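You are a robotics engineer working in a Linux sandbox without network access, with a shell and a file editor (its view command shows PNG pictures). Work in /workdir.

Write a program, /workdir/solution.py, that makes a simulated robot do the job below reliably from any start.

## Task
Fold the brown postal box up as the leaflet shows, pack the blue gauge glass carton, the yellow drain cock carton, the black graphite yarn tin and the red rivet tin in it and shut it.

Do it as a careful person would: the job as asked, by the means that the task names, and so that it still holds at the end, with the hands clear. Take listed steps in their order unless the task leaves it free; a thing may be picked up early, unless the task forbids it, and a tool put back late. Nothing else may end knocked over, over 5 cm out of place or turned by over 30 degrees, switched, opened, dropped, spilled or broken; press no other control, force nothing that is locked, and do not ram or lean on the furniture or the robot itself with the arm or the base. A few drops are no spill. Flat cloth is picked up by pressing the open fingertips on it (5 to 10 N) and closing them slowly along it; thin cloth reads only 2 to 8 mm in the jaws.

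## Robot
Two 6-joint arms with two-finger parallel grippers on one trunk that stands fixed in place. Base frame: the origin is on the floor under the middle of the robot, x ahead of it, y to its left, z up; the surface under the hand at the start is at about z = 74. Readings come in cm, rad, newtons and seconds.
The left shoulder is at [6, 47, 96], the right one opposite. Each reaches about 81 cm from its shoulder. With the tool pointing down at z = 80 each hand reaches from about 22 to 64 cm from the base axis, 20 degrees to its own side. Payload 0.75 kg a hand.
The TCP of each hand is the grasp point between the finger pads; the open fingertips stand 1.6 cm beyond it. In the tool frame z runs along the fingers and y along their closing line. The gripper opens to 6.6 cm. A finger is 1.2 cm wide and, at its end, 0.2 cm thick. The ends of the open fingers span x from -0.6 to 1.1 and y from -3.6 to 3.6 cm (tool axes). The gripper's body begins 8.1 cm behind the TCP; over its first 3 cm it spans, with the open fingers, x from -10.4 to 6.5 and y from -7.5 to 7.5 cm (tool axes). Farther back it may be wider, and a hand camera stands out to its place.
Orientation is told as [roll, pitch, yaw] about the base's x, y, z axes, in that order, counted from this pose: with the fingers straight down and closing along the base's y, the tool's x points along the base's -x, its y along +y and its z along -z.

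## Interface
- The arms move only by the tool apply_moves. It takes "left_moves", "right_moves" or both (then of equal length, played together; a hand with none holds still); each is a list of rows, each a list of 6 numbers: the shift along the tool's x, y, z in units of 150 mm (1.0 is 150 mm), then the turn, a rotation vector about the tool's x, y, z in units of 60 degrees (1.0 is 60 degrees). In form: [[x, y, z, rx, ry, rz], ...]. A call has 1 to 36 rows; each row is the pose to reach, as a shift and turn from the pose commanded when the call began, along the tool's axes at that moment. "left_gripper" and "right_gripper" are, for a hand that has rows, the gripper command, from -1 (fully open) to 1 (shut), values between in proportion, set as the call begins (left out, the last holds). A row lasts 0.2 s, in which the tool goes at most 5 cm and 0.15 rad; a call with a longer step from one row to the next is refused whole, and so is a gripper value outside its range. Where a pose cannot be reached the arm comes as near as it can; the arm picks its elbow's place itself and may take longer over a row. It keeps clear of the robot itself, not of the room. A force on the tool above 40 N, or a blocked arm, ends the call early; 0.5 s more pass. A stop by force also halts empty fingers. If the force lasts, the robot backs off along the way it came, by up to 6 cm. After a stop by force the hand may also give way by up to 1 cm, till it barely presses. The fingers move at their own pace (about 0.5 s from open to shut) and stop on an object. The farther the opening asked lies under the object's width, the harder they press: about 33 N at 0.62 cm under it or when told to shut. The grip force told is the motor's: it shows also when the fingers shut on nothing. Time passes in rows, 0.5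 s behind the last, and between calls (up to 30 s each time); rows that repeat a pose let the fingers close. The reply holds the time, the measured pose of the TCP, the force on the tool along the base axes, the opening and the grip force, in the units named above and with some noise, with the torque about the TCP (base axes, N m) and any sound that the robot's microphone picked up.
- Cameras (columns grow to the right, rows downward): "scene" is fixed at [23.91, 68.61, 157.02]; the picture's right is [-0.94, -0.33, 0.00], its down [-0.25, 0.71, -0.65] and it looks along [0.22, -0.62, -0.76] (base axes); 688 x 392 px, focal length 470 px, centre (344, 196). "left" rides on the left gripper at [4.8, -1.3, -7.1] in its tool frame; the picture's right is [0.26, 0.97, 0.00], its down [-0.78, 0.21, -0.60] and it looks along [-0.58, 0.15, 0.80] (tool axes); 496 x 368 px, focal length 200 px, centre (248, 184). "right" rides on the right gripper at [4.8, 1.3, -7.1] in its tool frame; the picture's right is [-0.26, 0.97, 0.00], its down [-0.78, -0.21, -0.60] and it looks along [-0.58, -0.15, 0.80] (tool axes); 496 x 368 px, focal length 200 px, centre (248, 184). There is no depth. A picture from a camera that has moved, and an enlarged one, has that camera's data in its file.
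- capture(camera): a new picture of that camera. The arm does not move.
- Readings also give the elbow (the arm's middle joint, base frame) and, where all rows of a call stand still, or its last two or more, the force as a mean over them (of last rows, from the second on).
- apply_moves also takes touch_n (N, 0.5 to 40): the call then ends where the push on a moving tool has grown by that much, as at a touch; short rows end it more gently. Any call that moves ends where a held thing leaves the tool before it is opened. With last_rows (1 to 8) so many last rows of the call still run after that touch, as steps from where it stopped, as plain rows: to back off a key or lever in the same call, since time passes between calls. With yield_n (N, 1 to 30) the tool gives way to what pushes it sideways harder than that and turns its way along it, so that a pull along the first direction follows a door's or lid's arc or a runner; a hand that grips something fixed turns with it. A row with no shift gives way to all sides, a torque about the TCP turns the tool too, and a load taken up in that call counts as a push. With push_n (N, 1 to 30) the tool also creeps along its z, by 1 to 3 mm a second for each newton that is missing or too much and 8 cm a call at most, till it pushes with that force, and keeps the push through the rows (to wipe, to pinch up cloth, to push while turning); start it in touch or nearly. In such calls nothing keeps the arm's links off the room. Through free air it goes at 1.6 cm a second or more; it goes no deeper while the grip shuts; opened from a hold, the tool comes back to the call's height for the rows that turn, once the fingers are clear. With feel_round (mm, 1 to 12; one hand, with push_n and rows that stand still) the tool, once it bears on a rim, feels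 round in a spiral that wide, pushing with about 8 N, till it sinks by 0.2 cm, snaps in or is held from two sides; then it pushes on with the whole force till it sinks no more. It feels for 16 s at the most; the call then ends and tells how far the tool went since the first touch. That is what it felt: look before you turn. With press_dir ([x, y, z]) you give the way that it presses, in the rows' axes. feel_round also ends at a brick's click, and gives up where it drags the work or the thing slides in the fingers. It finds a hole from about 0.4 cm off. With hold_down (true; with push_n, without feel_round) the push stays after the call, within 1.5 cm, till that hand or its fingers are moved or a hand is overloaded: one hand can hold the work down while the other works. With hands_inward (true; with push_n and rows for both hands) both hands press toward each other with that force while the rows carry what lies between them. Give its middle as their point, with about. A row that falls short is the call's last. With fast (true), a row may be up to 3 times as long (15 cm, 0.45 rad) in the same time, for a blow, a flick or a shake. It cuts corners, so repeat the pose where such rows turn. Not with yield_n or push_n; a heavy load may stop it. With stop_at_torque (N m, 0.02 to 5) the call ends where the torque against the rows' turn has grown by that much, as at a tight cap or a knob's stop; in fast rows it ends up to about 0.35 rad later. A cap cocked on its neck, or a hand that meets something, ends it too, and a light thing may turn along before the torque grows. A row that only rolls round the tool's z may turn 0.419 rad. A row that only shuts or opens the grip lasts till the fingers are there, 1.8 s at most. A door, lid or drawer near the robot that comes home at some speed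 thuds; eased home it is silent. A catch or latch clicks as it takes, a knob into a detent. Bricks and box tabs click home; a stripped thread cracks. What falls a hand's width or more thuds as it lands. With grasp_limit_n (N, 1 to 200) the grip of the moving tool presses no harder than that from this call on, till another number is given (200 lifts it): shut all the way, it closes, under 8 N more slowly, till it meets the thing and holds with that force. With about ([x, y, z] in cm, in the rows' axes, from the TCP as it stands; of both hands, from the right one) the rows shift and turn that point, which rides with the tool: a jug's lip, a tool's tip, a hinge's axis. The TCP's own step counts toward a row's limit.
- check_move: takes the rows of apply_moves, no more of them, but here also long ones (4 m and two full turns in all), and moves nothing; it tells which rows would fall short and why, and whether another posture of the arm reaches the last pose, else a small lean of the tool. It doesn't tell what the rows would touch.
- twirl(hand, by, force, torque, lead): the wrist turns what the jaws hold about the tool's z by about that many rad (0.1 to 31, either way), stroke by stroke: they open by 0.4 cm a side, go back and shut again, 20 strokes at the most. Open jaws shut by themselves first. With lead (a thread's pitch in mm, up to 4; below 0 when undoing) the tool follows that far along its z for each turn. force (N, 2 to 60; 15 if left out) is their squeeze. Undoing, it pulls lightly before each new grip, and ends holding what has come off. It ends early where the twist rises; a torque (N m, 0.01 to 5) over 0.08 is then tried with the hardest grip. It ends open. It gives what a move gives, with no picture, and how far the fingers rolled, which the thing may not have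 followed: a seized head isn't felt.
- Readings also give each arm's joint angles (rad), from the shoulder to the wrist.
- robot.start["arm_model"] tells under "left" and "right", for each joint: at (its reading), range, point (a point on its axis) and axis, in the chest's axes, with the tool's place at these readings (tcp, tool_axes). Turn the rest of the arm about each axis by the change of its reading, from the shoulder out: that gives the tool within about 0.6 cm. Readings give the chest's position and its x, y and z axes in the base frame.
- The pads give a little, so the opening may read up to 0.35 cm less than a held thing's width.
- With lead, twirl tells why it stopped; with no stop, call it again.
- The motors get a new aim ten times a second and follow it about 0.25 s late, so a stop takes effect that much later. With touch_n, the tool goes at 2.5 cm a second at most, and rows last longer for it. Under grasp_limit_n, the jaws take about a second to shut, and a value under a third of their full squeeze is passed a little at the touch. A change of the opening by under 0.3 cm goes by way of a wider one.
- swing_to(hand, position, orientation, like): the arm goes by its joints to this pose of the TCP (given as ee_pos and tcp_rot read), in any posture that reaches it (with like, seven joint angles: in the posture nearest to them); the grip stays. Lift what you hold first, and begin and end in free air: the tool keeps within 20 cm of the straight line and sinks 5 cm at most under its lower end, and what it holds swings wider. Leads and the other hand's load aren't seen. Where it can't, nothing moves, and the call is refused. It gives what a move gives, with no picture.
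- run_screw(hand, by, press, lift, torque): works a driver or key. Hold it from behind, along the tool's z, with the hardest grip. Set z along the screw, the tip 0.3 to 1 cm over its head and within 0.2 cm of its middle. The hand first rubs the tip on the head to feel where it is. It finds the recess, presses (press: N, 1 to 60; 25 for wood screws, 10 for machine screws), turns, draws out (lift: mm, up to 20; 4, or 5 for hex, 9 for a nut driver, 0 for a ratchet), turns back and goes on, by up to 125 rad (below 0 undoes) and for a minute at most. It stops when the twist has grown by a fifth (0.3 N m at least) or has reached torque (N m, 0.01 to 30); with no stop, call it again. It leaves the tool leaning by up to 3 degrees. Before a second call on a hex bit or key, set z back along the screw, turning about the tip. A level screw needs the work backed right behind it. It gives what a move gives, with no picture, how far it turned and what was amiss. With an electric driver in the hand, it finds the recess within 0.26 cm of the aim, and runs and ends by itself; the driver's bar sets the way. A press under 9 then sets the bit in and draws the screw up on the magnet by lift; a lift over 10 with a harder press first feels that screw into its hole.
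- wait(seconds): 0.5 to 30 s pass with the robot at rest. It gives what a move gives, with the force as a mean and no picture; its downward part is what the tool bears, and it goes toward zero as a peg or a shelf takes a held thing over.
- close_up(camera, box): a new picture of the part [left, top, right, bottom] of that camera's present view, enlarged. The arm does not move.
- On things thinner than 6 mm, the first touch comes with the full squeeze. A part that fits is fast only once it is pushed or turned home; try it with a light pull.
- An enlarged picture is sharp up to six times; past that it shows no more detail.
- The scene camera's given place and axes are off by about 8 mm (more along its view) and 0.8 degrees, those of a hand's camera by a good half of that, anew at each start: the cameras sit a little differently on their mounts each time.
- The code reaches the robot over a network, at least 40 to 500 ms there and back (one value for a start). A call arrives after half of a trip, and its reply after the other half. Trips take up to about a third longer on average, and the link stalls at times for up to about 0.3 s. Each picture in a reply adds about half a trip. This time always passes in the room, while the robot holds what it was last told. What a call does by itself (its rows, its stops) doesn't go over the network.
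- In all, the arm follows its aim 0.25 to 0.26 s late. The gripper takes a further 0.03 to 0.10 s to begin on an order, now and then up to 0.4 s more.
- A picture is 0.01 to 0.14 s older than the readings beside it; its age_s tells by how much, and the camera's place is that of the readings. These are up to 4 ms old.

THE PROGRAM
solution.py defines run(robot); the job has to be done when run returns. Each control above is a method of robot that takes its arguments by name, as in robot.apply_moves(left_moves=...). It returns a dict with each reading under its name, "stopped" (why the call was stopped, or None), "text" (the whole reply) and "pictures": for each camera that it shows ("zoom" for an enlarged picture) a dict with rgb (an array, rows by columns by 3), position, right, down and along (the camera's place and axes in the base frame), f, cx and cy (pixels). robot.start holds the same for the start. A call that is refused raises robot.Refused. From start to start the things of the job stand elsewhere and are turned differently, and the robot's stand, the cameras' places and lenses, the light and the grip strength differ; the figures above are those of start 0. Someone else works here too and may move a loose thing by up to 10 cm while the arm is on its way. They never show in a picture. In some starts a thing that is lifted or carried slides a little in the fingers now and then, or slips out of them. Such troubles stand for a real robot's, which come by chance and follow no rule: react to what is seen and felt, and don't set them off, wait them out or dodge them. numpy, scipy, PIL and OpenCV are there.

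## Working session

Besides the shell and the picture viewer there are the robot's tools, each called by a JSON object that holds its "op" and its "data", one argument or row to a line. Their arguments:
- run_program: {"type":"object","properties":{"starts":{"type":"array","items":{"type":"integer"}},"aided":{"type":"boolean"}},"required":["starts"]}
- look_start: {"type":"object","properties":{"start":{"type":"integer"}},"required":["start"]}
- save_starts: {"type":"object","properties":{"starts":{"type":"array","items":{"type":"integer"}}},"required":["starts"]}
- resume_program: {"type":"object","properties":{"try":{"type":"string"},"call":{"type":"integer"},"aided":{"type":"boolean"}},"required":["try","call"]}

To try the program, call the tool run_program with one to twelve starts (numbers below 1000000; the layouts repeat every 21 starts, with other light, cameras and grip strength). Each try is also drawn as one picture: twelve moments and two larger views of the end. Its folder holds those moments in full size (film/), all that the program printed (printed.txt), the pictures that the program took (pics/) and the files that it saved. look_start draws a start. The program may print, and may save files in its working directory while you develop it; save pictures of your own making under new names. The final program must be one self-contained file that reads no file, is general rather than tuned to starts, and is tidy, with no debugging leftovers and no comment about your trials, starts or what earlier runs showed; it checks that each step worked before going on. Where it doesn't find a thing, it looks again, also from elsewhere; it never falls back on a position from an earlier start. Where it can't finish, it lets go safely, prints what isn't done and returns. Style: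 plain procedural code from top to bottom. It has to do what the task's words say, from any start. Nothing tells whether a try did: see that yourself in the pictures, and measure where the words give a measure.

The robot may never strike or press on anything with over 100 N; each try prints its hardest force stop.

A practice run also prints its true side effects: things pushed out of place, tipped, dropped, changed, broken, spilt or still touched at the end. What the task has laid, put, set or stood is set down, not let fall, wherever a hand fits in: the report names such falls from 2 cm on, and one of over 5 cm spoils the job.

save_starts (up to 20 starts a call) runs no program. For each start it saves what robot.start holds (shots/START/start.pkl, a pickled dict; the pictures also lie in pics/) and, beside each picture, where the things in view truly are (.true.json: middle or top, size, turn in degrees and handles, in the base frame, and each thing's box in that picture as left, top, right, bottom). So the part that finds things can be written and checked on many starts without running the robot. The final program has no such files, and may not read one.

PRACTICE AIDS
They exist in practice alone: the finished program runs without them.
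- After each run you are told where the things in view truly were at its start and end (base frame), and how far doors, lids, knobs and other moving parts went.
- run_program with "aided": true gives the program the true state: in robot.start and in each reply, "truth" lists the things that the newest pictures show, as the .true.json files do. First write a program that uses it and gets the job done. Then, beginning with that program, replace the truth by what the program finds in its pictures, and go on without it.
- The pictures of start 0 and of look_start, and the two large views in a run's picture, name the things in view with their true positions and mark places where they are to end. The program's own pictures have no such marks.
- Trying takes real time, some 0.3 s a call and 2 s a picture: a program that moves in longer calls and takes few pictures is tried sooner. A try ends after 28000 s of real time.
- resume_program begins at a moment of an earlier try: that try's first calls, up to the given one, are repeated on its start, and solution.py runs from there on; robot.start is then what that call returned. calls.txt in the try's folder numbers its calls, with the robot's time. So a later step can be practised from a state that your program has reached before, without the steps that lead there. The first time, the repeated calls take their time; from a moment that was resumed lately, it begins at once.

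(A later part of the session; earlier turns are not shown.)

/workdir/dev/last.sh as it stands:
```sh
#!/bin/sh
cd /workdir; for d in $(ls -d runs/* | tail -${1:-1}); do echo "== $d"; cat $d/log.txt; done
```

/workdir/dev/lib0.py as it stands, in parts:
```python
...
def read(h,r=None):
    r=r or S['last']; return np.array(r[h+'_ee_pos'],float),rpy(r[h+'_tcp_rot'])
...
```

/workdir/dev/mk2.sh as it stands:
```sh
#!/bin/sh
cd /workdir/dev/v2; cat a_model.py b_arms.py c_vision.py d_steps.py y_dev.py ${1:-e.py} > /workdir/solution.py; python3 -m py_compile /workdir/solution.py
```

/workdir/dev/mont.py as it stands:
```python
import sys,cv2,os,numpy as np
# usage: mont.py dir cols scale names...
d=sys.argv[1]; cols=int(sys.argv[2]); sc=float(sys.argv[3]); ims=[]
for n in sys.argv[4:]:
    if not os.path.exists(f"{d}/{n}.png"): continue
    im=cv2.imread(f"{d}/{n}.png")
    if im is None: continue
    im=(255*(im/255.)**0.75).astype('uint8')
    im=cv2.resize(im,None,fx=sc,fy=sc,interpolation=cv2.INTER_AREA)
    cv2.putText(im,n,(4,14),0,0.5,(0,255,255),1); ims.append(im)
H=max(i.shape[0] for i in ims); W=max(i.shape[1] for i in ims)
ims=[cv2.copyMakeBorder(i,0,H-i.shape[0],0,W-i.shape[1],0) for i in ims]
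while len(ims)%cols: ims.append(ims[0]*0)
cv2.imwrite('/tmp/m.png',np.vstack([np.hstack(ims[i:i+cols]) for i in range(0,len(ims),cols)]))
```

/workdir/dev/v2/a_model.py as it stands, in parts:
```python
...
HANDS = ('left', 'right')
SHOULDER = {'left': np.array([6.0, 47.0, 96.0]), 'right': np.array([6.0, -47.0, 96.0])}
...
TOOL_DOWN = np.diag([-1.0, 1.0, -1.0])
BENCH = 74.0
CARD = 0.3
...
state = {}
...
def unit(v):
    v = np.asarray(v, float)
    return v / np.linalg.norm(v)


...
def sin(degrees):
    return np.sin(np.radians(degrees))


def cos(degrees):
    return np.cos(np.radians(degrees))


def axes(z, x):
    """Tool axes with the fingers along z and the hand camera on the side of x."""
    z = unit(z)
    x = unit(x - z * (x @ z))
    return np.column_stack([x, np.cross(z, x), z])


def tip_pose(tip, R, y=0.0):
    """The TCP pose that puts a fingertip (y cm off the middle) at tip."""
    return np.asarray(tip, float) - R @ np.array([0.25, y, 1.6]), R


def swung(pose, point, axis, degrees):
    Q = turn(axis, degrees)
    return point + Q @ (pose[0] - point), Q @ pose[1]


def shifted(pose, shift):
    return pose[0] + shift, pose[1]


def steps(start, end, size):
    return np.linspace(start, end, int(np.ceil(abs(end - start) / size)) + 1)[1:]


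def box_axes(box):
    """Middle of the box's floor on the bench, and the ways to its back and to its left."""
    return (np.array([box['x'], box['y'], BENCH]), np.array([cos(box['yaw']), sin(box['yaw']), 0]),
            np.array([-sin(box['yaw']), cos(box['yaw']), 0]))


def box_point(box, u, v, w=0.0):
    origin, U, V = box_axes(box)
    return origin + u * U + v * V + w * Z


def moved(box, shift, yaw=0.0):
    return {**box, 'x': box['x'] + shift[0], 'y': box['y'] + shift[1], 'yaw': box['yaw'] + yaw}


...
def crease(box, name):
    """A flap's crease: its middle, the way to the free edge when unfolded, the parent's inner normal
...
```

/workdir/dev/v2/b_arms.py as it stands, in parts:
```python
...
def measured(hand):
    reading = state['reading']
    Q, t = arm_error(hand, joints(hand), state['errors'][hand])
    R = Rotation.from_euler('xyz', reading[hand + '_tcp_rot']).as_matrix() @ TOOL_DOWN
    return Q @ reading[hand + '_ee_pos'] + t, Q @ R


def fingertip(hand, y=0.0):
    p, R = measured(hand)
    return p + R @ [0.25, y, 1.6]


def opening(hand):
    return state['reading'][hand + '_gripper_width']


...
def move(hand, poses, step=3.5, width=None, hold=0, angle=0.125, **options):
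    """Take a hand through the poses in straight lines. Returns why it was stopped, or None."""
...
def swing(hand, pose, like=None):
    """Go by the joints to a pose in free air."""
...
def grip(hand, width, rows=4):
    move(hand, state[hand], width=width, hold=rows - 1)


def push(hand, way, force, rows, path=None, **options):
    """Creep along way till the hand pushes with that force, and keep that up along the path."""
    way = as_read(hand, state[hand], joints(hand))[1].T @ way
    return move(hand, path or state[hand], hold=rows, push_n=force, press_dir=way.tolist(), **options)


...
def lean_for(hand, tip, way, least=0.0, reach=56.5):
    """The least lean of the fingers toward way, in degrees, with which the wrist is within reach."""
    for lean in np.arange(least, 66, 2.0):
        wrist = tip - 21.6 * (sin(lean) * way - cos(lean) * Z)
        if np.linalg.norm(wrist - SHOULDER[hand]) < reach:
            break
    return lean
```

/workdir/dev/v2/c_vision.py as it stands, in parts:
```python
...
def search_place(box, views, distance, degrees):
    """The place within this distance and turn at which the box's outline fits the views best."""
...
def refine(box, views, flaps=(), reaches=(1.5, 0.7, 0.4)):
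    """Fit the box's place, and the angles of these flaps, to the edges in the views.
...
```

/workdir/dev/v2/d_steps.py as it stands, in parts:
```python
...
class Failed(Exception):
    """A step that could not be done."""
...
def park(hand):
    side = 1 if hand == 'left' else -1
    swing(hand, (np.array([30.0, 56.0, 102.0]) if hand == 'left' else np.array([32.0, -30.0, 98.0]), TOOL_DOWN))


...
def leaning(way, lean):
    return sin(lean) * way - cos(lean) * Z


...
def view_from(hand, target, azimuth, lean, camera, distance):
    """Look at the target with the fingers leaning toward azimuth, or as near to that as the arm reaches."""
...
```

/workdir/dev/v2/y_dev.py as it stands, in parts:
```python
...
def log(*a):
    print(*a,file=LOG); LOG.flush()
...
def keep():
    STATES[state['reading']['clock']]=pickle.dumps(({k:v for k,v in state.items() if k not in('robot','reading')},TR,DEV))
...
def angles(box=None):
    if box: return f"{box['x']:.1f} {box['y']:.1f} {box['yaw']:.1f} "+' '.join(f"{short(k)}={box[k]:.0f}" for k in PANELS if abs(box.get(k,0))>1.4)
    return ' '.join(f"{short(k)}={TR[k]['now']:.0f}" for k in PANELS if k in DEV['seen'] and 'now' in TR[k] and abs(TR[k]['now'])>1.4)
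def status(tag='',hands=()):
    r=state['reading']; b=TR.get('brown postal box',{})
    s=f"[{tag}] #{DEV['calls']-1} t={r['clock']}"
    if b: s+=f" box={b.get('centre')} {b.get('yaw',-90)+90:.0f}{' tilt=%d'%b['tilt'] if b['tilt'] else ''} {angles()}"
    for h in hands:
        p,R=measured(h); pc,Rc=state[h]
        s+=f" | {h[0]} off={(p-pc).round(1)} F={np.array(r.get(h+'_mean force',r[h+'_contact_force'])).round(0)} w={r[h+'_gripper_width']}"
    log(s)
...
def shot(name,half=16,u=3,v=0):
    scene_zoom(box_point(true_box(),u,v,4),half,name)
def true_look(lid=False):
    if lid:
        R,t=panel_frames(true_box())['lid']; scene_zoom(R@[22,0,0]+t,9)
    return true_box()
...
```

```bash
cd /workdir/dev/v2; cat >> d_steps.py <<'EOF'


def hold_down(box, u, v, force=16):
    """The right hand presses the card onto the bench at (u, v), and goes on pressing."""
    tip = box_point(box, u, v, CARD)
    way = unit((tip - SHOULDER['right']) * [1, 1, 0])
    pose = tip_pose(tip, axes(leaning(way, lean_for('right', tip, way, least=25)), -way))
    swing('right', shifted(pose, 10 * Z))
    move('right', shifted(pose, 2 * Z), step=2, width=0, hold=1)
    move('right', shifted(state['right'], (pose[0] - measured('right')[0]) - 0.6 * way), step=1.0, hold=1)
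    status(f"down {fingertip('right') - tip}", ['right'])  #DEV
    push('right', -Z, force, 7, hold_down=True)
    status(f"hold {fingertip('right') - tip}", ['right'])  #DEV


def let_go(hand='right', rise=16.0):
    """Lift a pressing hand off; its command lies some way under the surface."""
    move(hand, shifted(state[hand], rise * Z), step=2.5)
    state[hand] = measured(hand)


def slide_blank(box, shift):
    """Press a fingertip on the floor of the box and slide it over the bench."""
    pose = tip_pose(box_point(box, 0, 0, CARD), TOOL_DOWN)
    swing('left', shifted(pose, 9 * Z))
    move('left', shifted(pose, 0.2 * Z), step=1.5, width=0, hold=1)
    push('left', -Z, 4, 5)
    push('left', -Z, 4, 1, [shifted(state['left'], (shift + unit(shift)) * k / 8) for k in range(1, 9)])
    let_go('left', 9)
    return moved(box, shift)


def prise_up(box, u):
    """With the right side held down, a fingertip pushes against the blank's left edge and lifts it by friction."""
    _, U, V = box_axes(box)
    R = axes(leaning(-V, 61), -U)
    start = tip_pose(box_point(box, u, 15.9, 0.3), R, 3.3)
    swing('left', shifted(start, 8 * Z))
    move('left', shifted(start, 0.3 * Z), step=1.5, hold=1, width=6.6)
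    push('left', -Z, 3, 9)
    status(f"touch {fingertip('left', 3.3) - BENCH * Z}", ['left'])  #DEV
    push('left', -V, 7, 14)
    edge = fingertip('left', 3.3)
    status(f"poke v={(edge - box_point(box, 0, 0)) @ V:.2f} z={edge[2] - BENCH:.2f}", ['left'])  #DEV
    hinge, last = edge - 25.1 * V, 0
    state['left'] = measured('left')[0], R
    for angle in (9, 21, 33, 22, 11):
        path = [swung(state['left'], hinge, U, a - last) for a in steps(last, angle, 1.3 if angle == 9 else 2.5)]
        push('left', -cos((angle + last) / 2) * V - sin((angle + last) / 2) * Z, 6, 0, path)
        reach, last = np.linalg.norm(fingertip('left', 3.3) - hinge), angle
        status(f'{angle} reach {reach:.1f}', ['left'])  #DEV
        if reach < 23.6:
            break
    move('left', shifted(state['left'], 7 * V + (0 if last == 11 else 4) * Z), step=1.5, hold=1)
    state['left'] = measured('left')[0], state['left'][1]
    status('released', ['left'])  #DEV
    return last == 11, moved(box, ((edge - box_point(box, 0, 14.95)) @ V + reach - 25.1) * V)


def pinch_pose(box, name, angle, lift, camera, depth=1.9, along=0.0):
    """The hand's pose with the flap between the jaws at this angle, the fingertips depth cm from its crease
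    and the crease lift cm above its place."""
    point, out, normal, axis = crease(box, name)
    way = cos(angle) * out + sin(angle) * normal
    side = axis if axis @ camera > 0 else -axis
    return tip_pose(point + lift * Z + depth * way - along * side, axes(-way, side))


def holds_card():
    return 0.1 < opening('left') < 0.6


def fold_left_side(box, goal):
    _, U, V = box_axes(box)
    grasp = pinch_pose(box, 'left side', 35, 2.2, -U)
    move('left', [shifted(grasp, 5 * V + 0.4 * Z), shifted(grasp, 0.4 * Z)], step=1.2, hold=1)
    status('around', ['left'])  #DEV
    grip('left', 0)
    status('pinched', ['left'])  #DEV
    if not holds_card():
        raise Failed('the left side is not in the jaws')
    path = [pinch_pose(moved(box, 20.3 * (cos(a) - 1) * V), 'left side', tool, 20.3 * sin(a) + lift, -U)
            for a, tool, lift in ((12, 40, 0.7), (24, 50, 0.7), (36, 60, 0.7), (48, 70, 0.7), (60, 75, 0.7), (70, 80, 0.7),
                                  (55, 80, 0), (40, 80, 0), (25, 80, 0), (10, 80, 0))]
    move('left', path[:6], step=2, hold=1)
    status('raised', HANDS)  #DEV
    shot('raised', 22)  #DEV
    move('left', path[6:], step=2.5)
    let_go()
    park('right')
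    move('left', pinch_pose(box, 'left side', 80, 0.8, -U), step=1)
    half = {**goal, 'yaw': box['yaw'] * 0.7}
    move('left', [pinch_pose(b, 'left side', 80, 0.8, -box_axes(b)[1]) for b in (half, goal)], step=1.5, angle=0.07)
    status('reposed', ['left'])  #DEV
    over_fold(goal, 'left side', -box_axes(goal)[1], 80, 140)
    release()


def over_fold(box, name, camera, start, end, rest=80):
    move('left', [pinch_pose(box, name, a, 0.5, camera) for a in steps(start, end, 7)], hold=3)
    status(f'{name} {end}', ['left'])  #DEV
    move('left', [pinch_pose(box, name, a, 0.5, camera) for a in steps(end, rest, 7)], hold=1)


def release(width=3.5, back=8.0):
    grip('left', width, 3)
    move('left', shifted(state['left'], -back * state['left'][1][:, 2]), step=2)
    status('released', ['left'])  #DEV


def fold_right_side(box, goal):
    _, U, V = box_axes(box)
    angle = max(40, box['right side'])
    grasp = pinch_pose(box, 'right side', angle, 0.5, -U)
    swing('left', shifted(grasp, -2.5 * V + 9 * Z))
    away = -4.5 * grasp[1][:, 2]
    move('left', [shifted(grasp, away), grasp], step=1.2, hold=1, width=4.0)
    status('around', ['left'])  #DEV
    grip('left', 0)
    status('pinched', ['left'])  #DEV
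    if not holds_card():
        raise Failed('the right side is not in the jaws')
    over_fold(box, 'right side', -U, angle, 140)
    move('left', pinch_pose(goal, 'right side', 80, 0.6, -box_axes(goal)[1]), step=1.5, angle=0.07, hold=1)
    release()
EOF
cat >> y_dev.py <<'EOF'
def find(box,flaps=(),u=2,lid=False):
    views=view_from('left',box_point(box,u,0),0,10,180,34)
    tb=true_look(lid)
    try:
        b,n=refine(search_place(box,views,4,10),views,flaps)
        log('   seen',angles(b),n,'| true',angles(tb))
    except Exception as e: log('vision',repr(e))
    state['box']=tb; keep()
    return tb
EOF
cat > e.py <<'EOF'
RESUME='/workdir/runs/028_start10'
def body():
    box=true_look()
    box=slide_blank(box,-4*X); box=find(box)
    hold_down(box,-3,-13.3)
    for k in range(3):
        ok,est=prise_up(true_look(),-3)
        if ok: break
    shot('a'); log('est',angles(est))
    box=true_look(); b=TR['brown postal box']
    box=moved(box,20.3/2*(1-cos(b['tilt']))*box_axes(box)[2])
    goal={**box,'x':36,'y':33,'yaw':0}
    fold_left_side(box,goal)
    box=find({**goal,'left side':77,'right side':36},('left side','right side'),lid=True); shot('b')
    goal={**box,'x':35,'y':24,'yaw':0}
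    fold_right_side(box,goal)
    box=find({**goal,'left side':77,'right side':77},('left side','right side'),lid=True)
    shot('c'); status('end')
EOF
sh ../mk2.sh
```

```text
(no output)
```

{"op": "resume_program", "data": {
  "try": "028_start10",
  "call": 51,
  "aided": true
}}

```text
start 10: the program crashed; ended at 144 s after 35 calls; force stops 0; side effects: post box right side is still touched; picture: runs/029_start10/film.png
truly, at the start (base frame, cm): brown postal box middle [42.6, 28.2, 74.1], turned -63.0 degrees; blue gauge glass carton middle [43.2, -1.3, 76.0], turned -82.0 degrees; brown postal box inside top [42.8, 28.2, 74.3], turned -63.0 degrees; yellow drain cock carton middle [31.6, -2.5, 76.0], turned -82.0 degrees; black graphite yarn tin middle [44.5, -10.4, 75.9], turned -82.0 degrees; red rivet tin middle [32.9, -11.6, 75.9], turned -82.0 degrees; order board middle [37.6, -5.9, 74.5], turned -82.0 degrees; brown postal box front wall middle [33.6, 23.6, 74.1], turned to -0.0 degrees (shut 90.0, open 0.0); brown postal box wall top middle [31.2, 22.3, 74.1], turned to -0.0 degrees (shut 90.0, open 0.0); brown postal box inner wall middle [28.8, 21.1, 74.1], turned to -0.0 degrees (shut 90.0, open 0.0); brown postal box right front ear middle [39.2, 12.3, 74.1], turned to -0.0 degrees (shut 90.0, open 0.0); brown postal box right side middle [48.3, 17.0, 74.1], turned to 0.0 degrees (shut 90.0, open 0.0); brown postal box left front ear middle [27.8, 34.7, 74.1], turned to -0.0 degrees (shut 90.0, open 0.0); brown postal box left side middle [36.9, 39.4, 74.1], turned to 0.0 degrees (shut 90.0, open 0.0); brown postal box back wall middle [51.6, 32.7, 74.1], turned to -0.0 degrees (shut 90.0, open 0.0); brown postal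 box right back ear middle [57.2, 21.5, 74.1], turned to 0.0 degrees (shut 90.0, open 0.0)
truly, at the end (base frame, cm): brown postal box middle [38.9, 28.5, 74.2], turned -64.0 degrees; blue gauge glass carton middle [43.2, -1.3, 76.0], turned -82.0 degrees; brown postal box inside top [39.1, 28.5, 74.3], turned -64.0 degrees; yellow drain cock carton middle [31.6, -2.5, 76.0], turned -82.0 degrees; red rivet tin middle [32.9, -11.6, 75.9], turned -82.0 degrees; brown postal box right side middle [44.5, 17.2, 74.1], turned to -0.1 degrees (shut 90.0, open 0.0); brown postal box left side middle [33.4, 39.7, 74.2], turned to 0.1 degrees (shut 90.0, open 0.0); brown postal box right front ear middle [35.3, 12.7, 74.2], turned to 0.1 degrees (shut 90.0, open 0.0); brown postal box left back ear middle [42.4, 44.1, 74.2], turned to 0.2 degrees (shut 90.0, open 0.0); brown postal box left front ear middle [24.2, 35.2, 74.2], turned to 0.0 degrees (shut 90.0, open 0.0); brown postal box right back ear middle [53.4, 21.6, 74.2], turned to 0.2 degrees (shut 90.0, open 0.0); brown postal box front wall middle [29.9, 24.0, 74.2], turned to 0.0 degrees (shut 90.0, open 0.0); brown postal box wall top middle [27.4, 22.8, 74.2], turned to -0.0 degrees (shut 90.0, open 0.0); brown postal box back wall middle [48.0, 32.9, 74.2], turned to 0.0 degrees (shut 90.0, open 0.0); brown postal box inner wall middle [25.0, 21.6, 74.2], turned to -0.0 degrees (shut 90.0, open 0.0); brown postal box left lid wing middle [51.7, 47.6, 74.2], turned to 0.0 degrees (shut 90.0, open 0.0)
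truly, parts that move: brown postal box front wall turns from 90 (shut) to 0 (open) degrees: -0 at the start, -0 to -0 on the way, 0 at the end; brown postal box wall top turns from 90 (shut) to 0 (open) degrees: -0 at the start, -0 to -0 on the way, -0 at the end; brown postal box inner wall turns from 90 (shut) to 0 (open) degrees: -0 at the start, -0 to -0 on the way, -0 at the end; brown postal box right front ear turns from 90 (shut) to 0 (open) degrees: -0 at the start, -0 to 0.1 on the way, 0.1 at the end; brown postal box right side turns from 90 (shut) to 0 (open) degrees: 0 at the start, -0.1 to 0.1 on the way, -0.1 at the end; brown postal box left front ear turns from 90 (shut) to 0 (open) degrees: -0 at the start, -0 to -0 on the way, 0 at the end; brown postal box left side turns from 90 (shut) to 0 (open) degrees: 0 at the start, 0 to 0.1 on the way, 0.1 at the end; brown postal box back wall turns from 90 (shut) to 0 (open) degrees: -0 at the start, -0 to -0 on the way, 0 at the end
Traceback (most recent call last):
  File "solution.py", line 778, in run
    try: body()
         ~~~~^^
  File "solution.py", line 801, in body
    fold_left_side(box,goal)
    ~~~~~~~~~~~~~~^^^^^^^^^^
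  File "solution.py", line 661, in fold_left_side
    raise Failed('the left side is not in the jaws')
<run_path>.Failed: the left side is not in the jaws
```

```bash
cd /workdir; sh /workdir/dev/last.sh; python3 dev/mont.py $(ls -d runs/* | tail -1) 2 0.9 a raised b c
```

```text
== runs/029_start10
resumed 69.1 69.1
   seen 38.9 28.4 26.0  72 | true 38.9 28.4 26.0 
[down [-0.3  -0.37  0.48]] #62 t=87.5 box=[38.9, 28.5, 74.2] 26  | r off=[-0.4 -0.3 -0.9] F=[-4. -5.  5.] w=0.01
[hold [0.4  0.67 0.46]] #63 t=89.9 box=[38.9, 28.5, 74.2] 26  | r off=[ 0.2  0.7 -1. ] F=[ -5. -10.  13.] w=0.01
[touch [28.9  41.4   0.35]] #66 t=97.5 box=[38.9, 28.5, 74.2] 26  | l off=[-0.3 -0.1 -0.3] F=[-3. -1. 10.] w=6.5
[poke v=15.75 z=0.33] #67 t=101.2 box=[38.9, 28.5, 74.2] 26  | l off=[-0.  -0.2 -0.3] F=[-8.  8. 15.] w=6.49
[9 reach 23.7] #68 t=103.3 box=[38.9, 28.5, 74.2] 26  | l off=[ 0.6 -1.2 -0.7] F=[  4.   2. -10.] w=6.59
[21 reach 22.7] #69 t=105.1 box=[38.9, 28.5, 74.2] 26  | l off=[ 0.6 -2.2 -1.3] F=[-1.  1. -7.] w=6.59
  !! short left [ 0.67 -2.45 -1.23] 1deg goal [27.76 44.87 90.68] #70
[released] #70 t=107.3 box=[38.9, 28.5, 74.2] 26  | l off=[0. 0. 0.] F=[ 1. -1. -8.] w=6.59
[touch [28.96 41.37  0.34]] #73 t=113.6 box=[38.9, 28.5, 74.2] 26  | l off=[-0.2 -0.1 -0.3] F=[-3. -1.  9.] w=6.53
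[poke v=15.68 z=0.35] #74 t=117.4 box=[38.9, 28.5, 74.2] 26  | l off=[ 0.1 -0.2 -0.3] F=[-8.  9. 10.] w=6.5
[9 reach 23.6] #75 t=119.6 box=[38.9, 28.5, 74.2] 26  | l off=[ 0.6 -1.3 -0.6] F=[  5.   2. -10.] w=6.58
[21 reach 22.6] #76 t=121.3 box=[38.9, 28.5, 74.2] 26  | l off=[ 0.5 -2.3 -1.3] F=[ 1.  1. -7.] w=6.58
  !! short left [ 0.78 -2.58 -1.1 ] 1deg goal [27.86 44.84 90.69] #77
[released] #77 t=123.5 box=[38.9, 28.5, 74.2] 26  | l off=[0. 0. 0.] F=[ 1. -1. -7.] w=6.58
[touch [28.9  41.31  0.37]] #80 t=129.9 box=[38.9, 28.5, 74.2] 26  | l off=[-0.3 -0.1 -0.2] F=[-3. -0.  9.] w=6.49
[poke v=15.51 z=0.35] #81 t=133.6 box=[38.9, 28.5, 74.2] 26  | l off=[ 0.2 -0.3 -0.3] F=[-6.  8. 11.] w=6.49
[9 reach 23.6] #82 t=135.8 box=[38.9, 28.5, 74.2] 26  | l off=[ 0.5 -1.4 -0.5] F=[  6.   2. -10.] w=6.62
[released] #83 t=138.0 box=[38.9, 28.5, 74.2] 26  | l off=[0. 0. 0.] F=[-1. -2. -9.] w=6.62
est 39.3 27.7 26.0 
[around] #85 t=141.7 box=[38.9, 28.5, 74.2] 26  | l off=[0.1 0.3 0.3] F=[-0.  1. -4.] w=6.62
[pinched] #86 t=143.6 box=[38.9, 28.5, 74.2] 26  | l off=[0.2 0.3 0.3] F=[-1.  0. -2.] w=0.0
```

View /tmp/m.png

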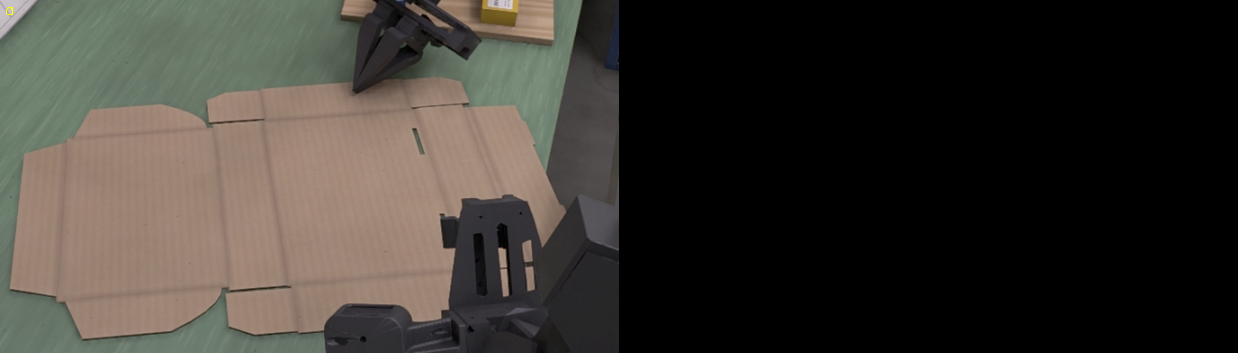

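```bash
cd /workdir/dev/v2; python3 - <<'EOF'
s=open('d_steps.py').read()
s=s.replace("""    move('left', shifted(start, 0.3 * Z), step=1.5, hold=1, width=6.6)
    push('left', -Z, 3, 9)
""","""    move('left', shifted(start, 0.5 * Z), step=1.5, hold=1, width=6.6)
    move('left', shifted(start, -0.9 * Z), step=0.1, touch_n=3)
""").replace("if reach < 23.6:","if reach < 24.0:")
s=s.replace("""    move('left', shifted(state['left'], 7 * V + (0 if last""","""    move('left', shifted(state['left'], 7 * V + (0 if last""")
open('d_steps.py','w').write(s)
s=open('e.py').read()
s=s.replace("028_start10","029_start10").replace("""    box=true_look()
    box=slide_blank(box,-4*X); box=find(box)
    hold_down(box,-3,-13.3)
""","")
open('e.py','w').write(s)
EOF
sh ../mk2.sh
```

```text
(no output)
```

{"op": "resume_program", "data": {
  "try": "029_start10",
  "call": 63,
  "aided": true
}}

```text
start 10: the program crashed; ended at 117 s after 13 calls; force stops 0; side effects: post box is still touched; picture: runs/030_start10/film.png
truly, at the start (base frame, cm): brown postal box middle [42.6, 28.2, 74.1], turned -63.0 degrees; blue gauge glass carton middle [43.2, -1.3, 76.0], turned -82.0 degrees; brown postal box inside top [42.8, 28.2, 74.3], turned -63.0 degrees; yellow drain cock carton middle [31.6, -2.5, 76.0], turned -82.0 degrees; black graphite yarn tin middle [44.5, -10.4, 75.9], turned -82.0 degrees; red rivet tin middle [32.9, -11.6, 75.9], turned -82.0 degrees; order board middle [37.6, -5.9, 74.5], turned -82.0 degrees; brown postal box front wall middle [33.6, 23.6, 74.1], turned to -0.0 degrees (shut 90.0, open 0.0); brown postal box wall top middle [31.2, 22.3, 74.1], turned to -0.0 degrees (shut 90.0, open 0.0); brown postal box inner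 wall middle [28.8, 21.1, 74.1], turned to -0.0 degrees (shut 90.0, open 0.0); brown postal box right front ear middle [39.2, 12.3, 74.1], turned to -0.0 degrees (shut 90.0, open 0.0); brown postal box right side middle [48.3, 17.0, 74.1], turned to 0.0 degrees (shut 90.0, open 0.0); brown postal box left front ear middle [27.8, 34.7, 74.1], turned to -0.0 degrees (shut 90.0, open 0.0); brown postal box left side middle [36.9, 39.4, 74.1], turned to 0.0 degrees (shut 90.0, open 0.0); brown postal box back wall middle [51.6, 32.7, 74.1], turned to -0.0 degrees (shut 90.0, open 0.0); brown postal box right back ear middle [57.2, 21.5, 74.1], turned to 0.0 degrees (shut 90.0, open 0.0)
truly, at the end (base frame, cm): brown postal box middle [40.9, 25.4, 74.2], turned -66.0 degrees; blue gauge glass carton middle [43.2, -1.3, 76.0], turned -82.0 degrees; brown postal box inside top [41.1, 25.4, 74.3], turned -66.0 degrees; yellow drain cock carton middle [31.6, -2.5, 76.0], turned -82.0 degrees; red rivet tin middle [32.9, -11.6, 75.9], turned -82.0 degrees; brown postal box right side middle [46.1, 13.9, 74.5], turned to 7.4 degrees (shut 90.0, open 0.0); brown postal box left side middle [35.8, 36.8, 74.2], turned to 0.9 degrees (shut 90.0, open 0.0); brown postal box right front ear middle [36.7, 9.7, 74.5], turned to 0.2 degrees (shut 90.0, open 0.0); brown postal box left front ear middle [26.4, 32.6, 74.2], turned to -0.1 degrees (shut 90.0, open 0.0); brown postal box left back ear middle [44.9, 40.9, 74.2], turned to 0.2 degrees (shut 90.0, open 0.0); brown postal box right back ear middle [55.2, 18.1, 74.5], turned to 0.7 degrees (shut 90.0, open 0.0); brown postal box front wall middle [31.8, 21.2, 74.2], turned to 0.9 degrees (shut 90.0, open 0.0); brown postal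 box wall top middle [29.3, 20.1, 74.2], turned to -0.0 degrees (shut 90.0, open 0.0); brown postal box back wall middle [50.1, 29.5, 74.2], turned to 0.1 degrees (shut 90.0, open 0.0); brown postal box inner wall middle [26.8, 19.0, 74.3], turned to -0.0 degrees (shut 90.0, open 0.0); order board middle [37.6, -5.9, 74.5], turned -82.0 degrees
truly, parts that move: brown postal box front wall turns from 90 (shut) to 0 (open) degrees: -0 at the start, -0 to 1.9 on the way, 0.9 at the end; brown postal box wall top turns from 90 (shut) to 0 (open) degrees: -0 at the start, -0 to -0 on the way, -0 at the end; brown postal box inner wall turns from 90 (shut) to 0 (open) degrees: -0 at the start, -0 to -0 on the way, -0 at the end; brown postal box right front ear turns from 90 (shut) to 0 (open) degrees: -0 at the start, -0 to 0.2 on the way, 0.2 at the end; brown postal box right side turns from 90 (shut) to 0 (open) degrees: 0 at the start, -0.1 to 28 on the way, 7.4 at the end; brown postal box left front ear turns from 90 (shut) to 0 (open) degrees: -0 at the start, -0.1 to -0 on the way, -0.1 at the end; brown postal box left side turns from 90 (shut) to 0 (open) degrees: 0 at the start, 0 to 9.5 on the way, 0.9 at the end; brown postal box back wall turns from 90 (shut) to 0 (open) degrees: -0 at the start, -0 to 7.8 on the way, 0.1 at the end
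Traceback (most recent call last):
  File "solution.py", line 778, in run
    try: body()
         ~~~~^^
  File "solution.py", line 798, in body
    fold_left_side(box,goal)
    ~~~~~~~~~~~~~~^^^^^^^^^^
  File "solution.py", line 661, in fold_left_side
    raise Failed('the left side is not in the jaws')
<run_path>.Failed: the left side is not in the jaws
```

```bash
cd /workdir; sh /workdir/dev/last.sh; python3 dev/mont.py $(ls -d runs/* | tail -1) 2 0.9 a raised b c
```

```text
== runs/030_start10
resumed 89.9 89.9
[touch [28.94 41.37  0.37]] #66 t=96.5 box=[38.9, 28.5, 74.2] 26  | l off=[0. 0. 0.] F=[-1.  1. -1.] w=6.54
[poke v=14.81 z=0.39] #67 t=100.2 box=[38.9, 28.5, 74.2] 26  | l off=[ 0.9 -0.8  0. ] F=[-5.  6.  2.] w=6.54
[9 reach 24.9] #68 t=102.3 box=[39.1, 28.3, 75.5] 26 tilt=8 ls=3 rs=7 bw=2 | l off=[ 0.2 -0.1 -0.3] F=[  1.   8. -10.] w=6.58
[21 reach 24.8] #69 t=104.2 box=[39.1, 27.7, 77.4] 27 tilt=18 ls=5 rs=18 bw=5 | l off=[-0.2 -0.3 -0.7] F=[-2.  6. -6.] w=6.58
[33 reach 24.7] #70 t=106.0 box=[39.5, 27.1, 79.0] 27 tilt=29 ls=9 rs=28 bw=8 | l off=[-0.2 -0.  -1.1] F=[-3.  7. -4.] w=6.58
[22 reach 24.1] #71 t=107.7 box=[39.7, 27.2, 77.4] 25 tilt=19 ls=10 rs=19 fw=2 bw=4 | l off=[ 0.7 -0.7 -0.5] F=[-3.  8.  6.] w=6.58
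[11 reach 23.5] #72 t=109.5 box=[39.8, 27.1, 75.6] 26 tilt=8 ls=6 rs=8 fw=2 | l off=[ 0.8 -1.4 -0.7] F=[-2.  8.  6.] w=6.58
  !! short left [ 0.71 -2.05 -0.48] 1deg goal [27.6  45.74 82.73] #73
[released] #73 t=111.4 box=[39.8, 27.1, 74.5] 26 tilt=2 rs=2 | l off=[0. 0. 0.] F=[ 3.  1. -6.] w=6.58
est 39.7 26.9 26.0 
[around] #75 t=114.7 box=[40.1, 26.8, 74.4] 25 tilt=1  | l off=[-0.2  0.7 -0.1] F=[-7.  8.  6.] w=6.58
[pinched] #76 t=116.7 box=[40.9, 25.4, 74.2] 24 rs=7 | l off=[-0.2  0.  -0.1] F=[-5.  2.  5.] w=0.02
```

View /tmp/m.png

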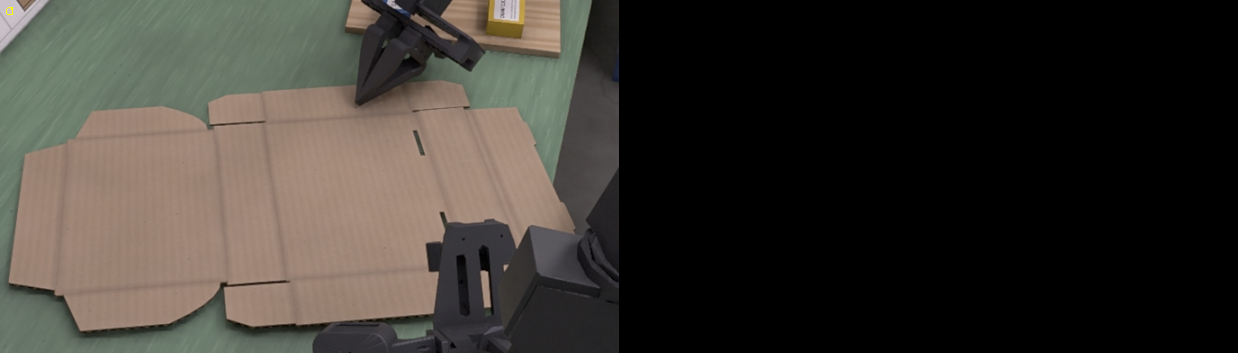

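```bash
cd /workdir/dev/v2; python3 - <<'EOF'
s=open('d_steps.py').read()
a=s.index("    push('left', -V, 7, 14)"); b=s.index("def pinch_pose")
s=s[:a]+'''    push('left', -V, 6, 9)
    edge = fingertip('left', 3.3)
    status(f"poke v={(edge - box_point(box, 0, 0)) @ V:.2f} z={edge[2] - BENCH:.2f}", ['left'])  #DEV
    hinge, last = edge - 25.1 * V, 0
    state['left'] = measured('left')[0], R
    for angle, size, force in ((8, 1.3, 6), (28, 3.5, 5), (48, 3.5, 4)):
        path = [swung(state['left'], hinge, U, a - last) for a in steps(last, angle, size)]
        push('left', -cos((angle + last) / 2) * V - sin((angle + last) / 2) * Z, force, 0, path)
        reach, last = np.linalg.norm(fingertip('left', 3.3) - hinge), angle
        status(f'{angle} reach {reach:.1f}', ['left'])  #DEV
        if reach < 24.1 - angle / 40:
            break
    box = moved(box, ((edge - box_point(box, 0, 14.95)) @ V + reach - 25.1) * V)
    path = [shifted(swung(state['left'], hinge, U, -a), a / 10 * V) for a in (0, 5, 10, 15, 20)] if last == 48 else [state['left']]
    move('left', path + [shifted(path[-1], 7 * V + 2 * Z)], step=2, hold=1)
    state['left'] = measured('left')[0], state['left'][1]
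    status('released', ['left'])  #DEV
    return last == 48, box


'''+s[b:]
a=s.index("    grasp = pinch_pose(box, 'left side', 35, 2.2, -U)"); b=s.index("    status('raised'")
s=s[:a]+'''
    def raised(tilt, angle, lift=0.0):
        return pinch_pose(moved(box, 20.3 * (cos(tilt) - 1) * V), 'left side', angle, 20.3 * sin(tilt) + lift, -U)

    grasp = raised(15, 25)
    move('left', [shifted(grasp, -6 * grasp[1][:, 2]), grasp], step=1.5, hold=1)
    status('around', ['left'])  #DEV
    grip('left', 0)
    status('pinched', ['left'])  #DEV
    if not holds_card():
        raise Failed('the left side is not in the jaws')
    path = [raised(tilt, tilt + 10, 0.7) for tilt in (25, 35, 45, 55, 65, 72)] + [raised(tilt, 80) for tilt in (55, 40, 25)]
    move('left', path[:6], step=2, hold=1)
'''+s[b:]
open('d_steps.py','w').write(s)
s=open('e.py').read()
s=s.replace("""    for k in range(3):""","""    hold_down(true_look(),-3,-14)
    for k in range(3):""")
open('e.py','w').write(s)
EOF
sh ../mk2.sh; grep -n "" /workdir/runs/029_start10/calls.txt | sed -n 57,64p
```

```text
57:57 80.8 s swing_to
58:58 82.0 s wait
59:59 82.3 s capture
60:60 84.6 s swing_to
61:61 86.4 s apply_moves
62:62 87.5 s apply_moves
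63:63 89.9 s apply_moves
64:64 92.5 s swing_to
```

{"op": "resume_program", "data": {
  "try": "029_start10",
  "call": 59,
  "aided": true
}}

```text
start 10: the program crashed; ended at 132 s after 25 calls; force stops 0; side effects: post box right side is still touched; picture: runs/031_start10/film.png
truly, at the start (base frame, cm): brown postal box middle [42.6, 28.2, 74.1], turned -63.0 degrees; blue gauge glass carton middle [43.2, -1.3, 76.0], turned -82.0 degrees; brown postal box inside top [42.8, 28.2, 74.3], turned -63.0 degrees; yellow drain cock carton middle [31.6, -2.5, 76.0], turned -82.0 degrees; black graphite yarn tin middle [44.5, -10.4, 75.9], turned -82.0 degrees; red rivet tin middle [32.9, -11.6, 75.9], turned -82.0 degrees; order board middle [37.6, -5.9, 74.5], turned -82.0 degrees; brown postal box front wall middle [33.6, 23.6, 74.1], turned to -0.0 degrees (shut 90.0, open 0.0); brown postal box wall top middle [31.2, 22.3, 74.1], turned to -0.0 degrees (shut 90.0, open 0.0); brown postal box inner wall middle [28.8, 21.1, 74.1], turned to -0.0 degrees (shut 90.0, open 0.0); brown postal box right front ear middle [39.2, 12.3, 74.1], turned to -0.0 degrees (shut 90.0, open 0.0); brown postal box right side middle [48.3, 17.0, 74.1], turned to 0.0 degrees (shut 90.0, open 0.0); brown postal box left front ear middle [27.8, 34.7, 74.1], turned to -0.0 degrees (shut 90.0, open 0.0); brown postal box left side middle [36.9, 39.4, 74.1], turned to 0.0 degrees (shut 90.0, open 0.0); brown postal box back wall middle [51.6, 32.7, 74.1], turned to -0.0 degrees (shut 90.0, open 0.0); brown postal box right back ear middle [57.2, 21.5, 74.1], turned to 0.0 degrees (shut 90.0, open 0.0)
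truly, at the end (base frame, cm): brown postal box middle [38.9, 28.4, 74.2], turned -64.0 degrees; blue gauge glass carton middle [43.2, -1.3, 76.0], turned -82.0 degrees; brown postal box inside top [39.1, 28.5, 74.3], turned -64.0 degrees; yellow drain cock carton middle [31.6, -2.5, 76.0], turned -82.0 degrees; red rivet tin middle [32.9, -11.6, 75.9], turned -82.0 degrees; brown postal box right side middle [44.5, 17.1, 74.1], turned to -0.1 degrees (shut 90.0, open 0.0); brown postal box left side middle [33.4, 39.7, 74.2], turned to 0.6 degrees (shut 90.0, open 0.0); brown postal box right front ear middle [35.2, 12.6, 74.2], turned to 0.2 degrees (shut 90.0, open 0.0); brown postal box left back ear middle [42.4, 44.1, 74.2], turned to 0.2 degrees (shut 90.0, open 0.0); brown postal box left front ear middle [24.2, 35.2, 74.2], turned to 0.0 degrees (shut 90.0, open 0.0); brown postal box right back ear middle [53.4, 21.6, 74.2], turned to 0.2 degrees (shut 90.0, open 0.0); brown postal box front wall middle [29.9, 24.0, 74.2], turned to 0.0 degrees (shut 90.0, open 0.0); brown postal box wall top middle [27.4, 22.8, 74.2], turned to -0.0 degrees (shut 90.0, open 0.0); brown postal box back wall middle [48.0, 32.8, 74.2], turned to -0.0 degrees (shut 90.0, open 0.0); brown postal box inner wall middle [25.0, 21.6, 74.2], turned to -0.0 degrees (shut 90.0, open 0.0); brown postal box left lid wing middle [51.8, 47.5, 74.2], turned to 0.0 degrees (shut 90.0, open 0.0)
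truly, parts that move: brown postal box front wall turns from 90 (shut) to 0 (open) degrees: -0 at the start, -0 to -0 on the way, 0 at the end; brown postal box wall top turns from 90 (shut) to 0 (open) degrees: -0 at the start, -0 to -0 on the way, -0 at the end; brown postal box inner wall turns from 90 (shut) to 0 (open) degrees: -0 at the start, -0 to -0 on the way, -0 at the end; brown postal box right front ear turns from 90 (shut) to 0 (open) degrees: -0 at the start, -0 to 0.2 on the way, 0.2 at the end; brown postal box right side turns from 90 (shut) to 0 (open) degrees: 0 at the start, -0.1 to 0.1 on the way, -0.1 at the end; brown postal box left front ear turns from 90 (shut) to 0 (open) degrees: -0 at the start, -0 to -0 on the way, 0 at the end; brown postal box left side turns from 90 (shut) to 0 (open) degrees: 0 at the start, 0 to 0.6 on the way, 0.6 at the end; brown postal box back wall turns from 90 (shut) to 0 (open) degrees: -0 at the start, -0 to -0 on the way, -0 at the end
Traceback (most recent call last):
  File "solution.py", line 782, in run
    try: body()
         ~~~~^^
  File "solution.py", line 803, in body
    fold_left_side(box,goal)
    ~~~~~~~~~~~~~~^^^^^^^^^^
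  File "solution.py", line 667, in fold_left_side
    raise Failed('the left side is not in the jaws')
<run_path>.Failed: the left side is not in the jaws
```

```bash
cd /workdir; sh /workdir/dev/last.sh; python3 dev/mont.py $(ls -d runs/* | tail -1) 2 0.9 a raised b c
```

```text
== runs/031_start10
resumed 82.0 82.3
[down [-0.33 -0.32  0.45]] #62 t=87.5 box=[38.9, 28.4, 74.2] 26  | r off=[-0.4 -0.3 -0.8] F=[ -9. -14.   7.] w=0.0
[hold [0.34 0.67 0.48]] #63 t=89.8 box=[38.9, 28.4, 74.2] 26  | r off=[ 0.2  0.6 -0.8] F=[-6. -9. 13.] w=0.0
[touch [28.98 41.29  0.38]] #66 t=96.3 box=[38.9, 28.4, 74.2] 26  | l off=[0. 0. 0.] F=[-2.  1. -1.] w=6.54
[poke v=15.25 z=0.39] #67 t=99.1 box=[38.9, 28.4, 74.2] 26  | l off=[ 0.6 -0.5  0. ] F=[-5.  5.  2.] w=6.55
[8 reach 23.6] #68 t=101.3 box=[38.9, 28.4, 74.2] 26  | l off=[ 0.6 -1.4 -0.4] F=[  4.   2. -10.] w=6.6
[released] #69 t=103.2 box=[38.9, 28.4, 74.2] 26  | l off=[0. 0. 0.] F=[-1. -3. -9.] w=6.6
[touch [28.91 41.14  0.38]] #72 t=108.4 box=[38.9, 28.4, 74.2] 26  | l off=[0. 0. 0.] F=[-1.  0. -2.] w=6.58
[poke v=15.25 z=0.38] #73 t=111.1 box=[38.9, 28.4, 74.2] 26  | l off=[ 0.5 -0.4  0. ] F=[-4.  5.  1.] w=6.54
[8 reach 23.4] #74 t=113.3 box=[38.9, 28.4, 74.2] 26  | l off=[ 0.6 -1.6 -0.4] F=[  5.   2. -10.] w=6.59
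[released] #75 t=115.2 box=[38.9, 28.4, 74.2] 26  | l off=[0. 0. 0.] F=[ -2.  -2. -10.] w=6.59
[touch [29.01 41.28  0.39]] #78 t=120.3 box=[38.9, 28.4, 74.2] 26  | l off=[0. 0. 0.] F=[-2. -0. -1.] w=6.55
[poke v=15.33 z=0.37] #79 t=123.0 box=[38.9, 28.4, 74.2] 26  | l off=[ 0.6 -0.4 -0. ] F=[-4.  6.  1.] w=6.54
[8 reach 23.4] #80 t=125.2 box=[38.9, 28.4, 74.2] 26  | l off=[ 0.5 -1.6 -0.4] F=[ 5.  3. -9.] w=6.61
[released] #81 t=127.2 box=[38.9, 28.4, 74.2] 26  | l off=[0. 0. 0.] F=[ 0. -1. -9.] w=6.61
est 39.5 27.3 26.0 
[around] #83 t=129.8 box=[38.9, 28.4, 74.2] 26  | l off=[0.2 0.4 0.1] F=[-4. -0.  7.] w=6.61
[pinched] #84 t=131.8 box=[38.9, 28.4, 74.2] 26  | l off=[0.2 0.3 0. ] F=[-4. -2.  5.] w=0.0
```

View /tmp/m.png

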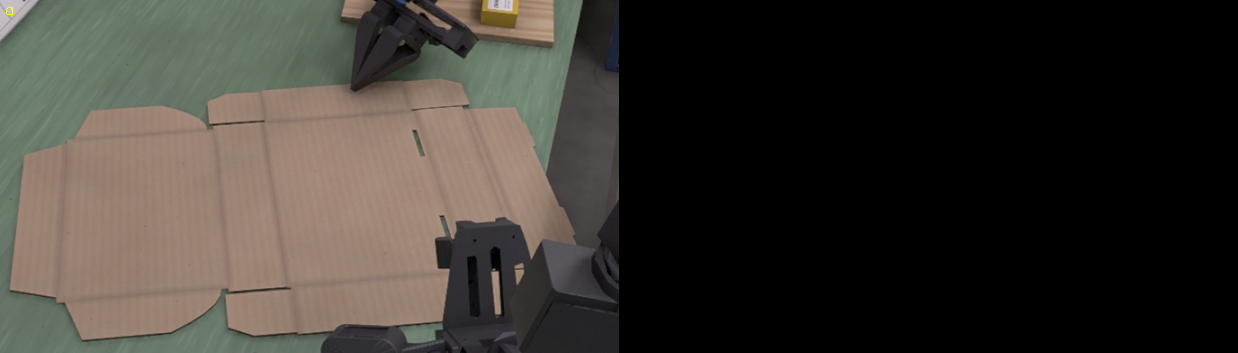

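```bash
cd /workdir/dev/v2; python3 - <<'EOF'
s=open('d_steps.py').read()
s=s.replace("""    push('left', -V, 6, 9)
""","""    move('left', shifted(state['left'], ((box_point(box, u, 14.3) - fingertip('left', 3.3)) @ V) * V), step=0.3)
    status(f"near v={(fingertip('left', 3.3) - box_point(box, 0, 0)) @ V:.2f}", ['left'])  #DEV
    push('left', -V, 7, 6)
""")
open('d_steps.py','w').write(s)
s=open('e.py').read()
s=s.replace("""    hold_down(true_look(),-3,-14)
""","").replace('029_start10','031_start10')
open('e.py','w').write(s)
EOF
sh ../mk2.sh
```

```text
(no output)
```

{"op": "resume_program", "data": {
  "try": "031_start10",
  "call": 63,
  "aided": true
}}

```text
start 10: the program crashed; ended at 116 s after 12 calls; force stops 0; side effects: post box right side is still touched; picture: runs/032_start10/film.png
truly, at the start (base frame, cm): brown postal box middle [42.6, 28.2, 74.1], turned -63.0 degrees; blue gauge glass carton middle [43.2, -1.3, 76.0], turned -82.0 degrees; brown postal box inside top [42.8, 28.2, 74.3], turned -63.0 degrees; yellow drain cock carton middle [31.6, -2.5, 76.0], turned -82.0 degrees; black graphite yarn tin middle [44.5, -10.4, 75.9], turned -82.0 degrees; red rivet tin middle [32.9, -11.6, 75.9], turned -82.0 degrees; order board middle [37.6, -5.9, 74.5], turned -82.0 degrees; brown postal box front wall middle [33.6, 23.6, 74.1], turned to -0.0 degrees (shut 90.0, open 0.0); brown postal box wall top middle [31.2, 22.3, 74.1], turned to -0.0 degrees (shut 90.0, open 0.0); brown postal box inner wall middle [28.8, 21.1, 74.1], turned to -0.0 degrees (shut 90.0, open 0.0); brown postal box right front ear middle [39.2, 12.3, 74.1], turned to -0.0 degrees (shut 90.0, open 0.0); brown postal box right side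 middle [48.3, 17.0, 74.1], turned to 0.0 degrees (shut 90.0, open 0.0); brown postal box left front ear middle [27.8, 34.7, 74.1], turned to -0.0 degrees (shut 90.0, open 0.0); brown postal box left side middle [36.9, 39.4, 74.1], turned to 0.0 degrees (shut 90.0, open 0.0); brown postal box back wall middle [51.6, 32.7, 74.1], turned to -0.0 degrees (shut 90.0, open 0.0); brown postal box right back ear middle [57.2, 21.5, 74.1], turned to 0.0 degrees (shut 90.0, open 0.0)
truly, at the end (base frame, cm): brown postal box middle [39.2, 28.1, 74.5], turned -64.0 degrees; blue gauge glass carton middle [43.2, -1.3, 76.0], turned -82.0 degrees; brown postal box inside top [39.4, 28.2, 74.7], turned -64.0 degrees; yellow drain cock carton middle [31.6, -2.5, 76.0], turned -82.0 degrees; red rivet tin middle [32.9, -11.6, 75.9], turned -82.0 degrees; brown postal box right side middle [44.6, 16.8, 74.1], turned to 2.0 degrees (shut 90.0, open 0.0); brown postal box left side middle [33.8, 39.4, 75.0], turned to 0.5 degrees (shut 90.0, open 0.0); brown postal box right front ear middle [35.4, 12.4, 74.2], turned to 0.6 degrees (shut 90.0, open 0.0); brown postal box left front ear middle [24.6, 35.0, 75.0], turned to -0.2 degrees (shut 90.0, open 0.0); brown postal box left back ear middle [42.8, 43.7, 75.0], turned to -0.0 degrees (shut 90.0, open 0.0); brown postal box right back ear middle [53.7, 21.1, 74.2], turned to 0.2 degrees (shut 90.0, open 0.0); brown postal box front wall middle [30.1, 23.8, 74.5], turned to 0.1 degrees (shut 90.0, open 0.0); brown postal box wall top middle [27.7, 22.6, 74.5], turned to -0.0 degrees (shut 90.0, open 0.0); brown postal box back wall middle [48.3, 32.5, 74.5], turned to 0.2 degrees (shut 90.0, open 0.0); brown postal box inner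 wall middle [25.2, 21.4, 74.5], turned to -0.0 degrees (shut 90.0, open 0.0); brown postal box left lid wing middle [52.2, 47.1, 74.9], turned to 0.0 degrees (shut 90.0, open 0.0)
truly, parts that move: brown postal box front wall turns from 90 (shut) to 0 (open) degrees: -0 at the start, -0 to 0.2 on the way, 0.1 at the end; brown postal box wall top turns from 90 (shut) to 0 (open) degrees: -0 at the start, -0 to -0 on the way, -0 at the end; brown postal box inner wall turns from 90 (shut) to 0 (open) degrees: -0 at the start, -0 to -0 on the way, -0 at the end; brown postal box right front ear turns from 90 (shut) to 0 (open) degrees: -0 at the start, -0 to 0.6 on the way, 0.6 at the end; brown postal box right side turns from 90 (shut) to 0 (open) degrees: 0 at the start, -0.1 to 43.2 on the way, 2 at the end; brown postal box left front ear turns from 90 (shut) to 0 (open) degrees: -0 at the start, -0.2 to -0 on the way, -0.2 at the end; brown postal box left side turns from 90 (shut) to 0 (open) degrees: 0 at the start, 0 to 12.9 on the way, 0.5 at the end; brown postal box back wall turns from 90 (shut) to 0 (open) degrees: -0 at the start, -0 to 13.2 on the way, 0.2 at the end
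Traceback (most recent call last):
  File "solution.py", line 784, in run
    try: body()
         ~~~~^^
  File "solution.py", line 804, in body
    fold_left_side(box,goal)
    ~~~~~~~~~~~~~~^^^^^^^^^^
  File "solution.py", line 669, in fold_left_side
    raise Failed('the left side is not in the jaws')
<run_path>.Failed: the left side is not in the jaws
```

```bash
cd /workdir; sh /workdir/dev/last.sh; python3 dev/mont.py $(ls -d runs/* | tail -1) 2 0.9 a raised b c
```

```text
== runs/032_start10
resumed 89.8 89.8
[touch [28.99 41.28  0.37]] #66 t=96.3 box=[38.9, 28.4, 74.2] 26  | l off=[0. 0. 0.] F=[-0.  1. -0.] w=6.54
[near v=14.83] #67 t=98.3 box=[38.9, 28.4, 74.2] 26  | l off=[0.1 0.6 0. ] F=[-6. 12.  1.] w=6.57
[poke v=14.81 z=0.39] #68 t=100.4 box=[39.0, 28.4, 74.2] 26  | l off=[0.2 0.6 0. ] F=[-6. 10.  1.] w=6.6
[8 reach 24.9] #69 t=102.5 box=[39.1, 28.2, 75.4] 26 tilt=7 ls=2 rs=7 bw=2 | l off=[ 0.1 -0.1 -0.2] F=[ 1.  9. -9.] w=6.61
[28 reach 24.7] #70 t=104.5 box=[39.3, 27.3, 78.3] 27 tilt=24 ls=8 rs=23 bw=6 | l off=[-0.3 -0.1 -0.9] F=[-4.  7. -5.] w=6.61
[48 reach 24.7] #71 t=106.6 box=[40.4, 25.5, 81.3] 26 tilt=44 ls=13 rs=43 bw=13 | l off=[ 0.1 -0.  -0.6] F=[-12.  12.   3.] w=6.61
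[released] #72 t=110.2 box=[39.2, 28.1, 74.5] 26 tilt=2 rs=2 | l off=[0. 0. 0.] F=[10.  2. -3.] w=6.61
est 39.1 27.9 26.0 
[around] #74 t=113.5 box=[39.2, 28.1, 74.5] 26 tilt=2 rs=2 | l off=[-0.2 -0.1  0.2] F=[-4. -1.  6.] w=6.61
[pinched] #75 t=115.4 box=[39.2, 28.1, 74.5] 26 tilt=2 rs=2 | l off=[-0.1 -0.1  0.2] F=[-4. -2.  5.] w=0.01
```

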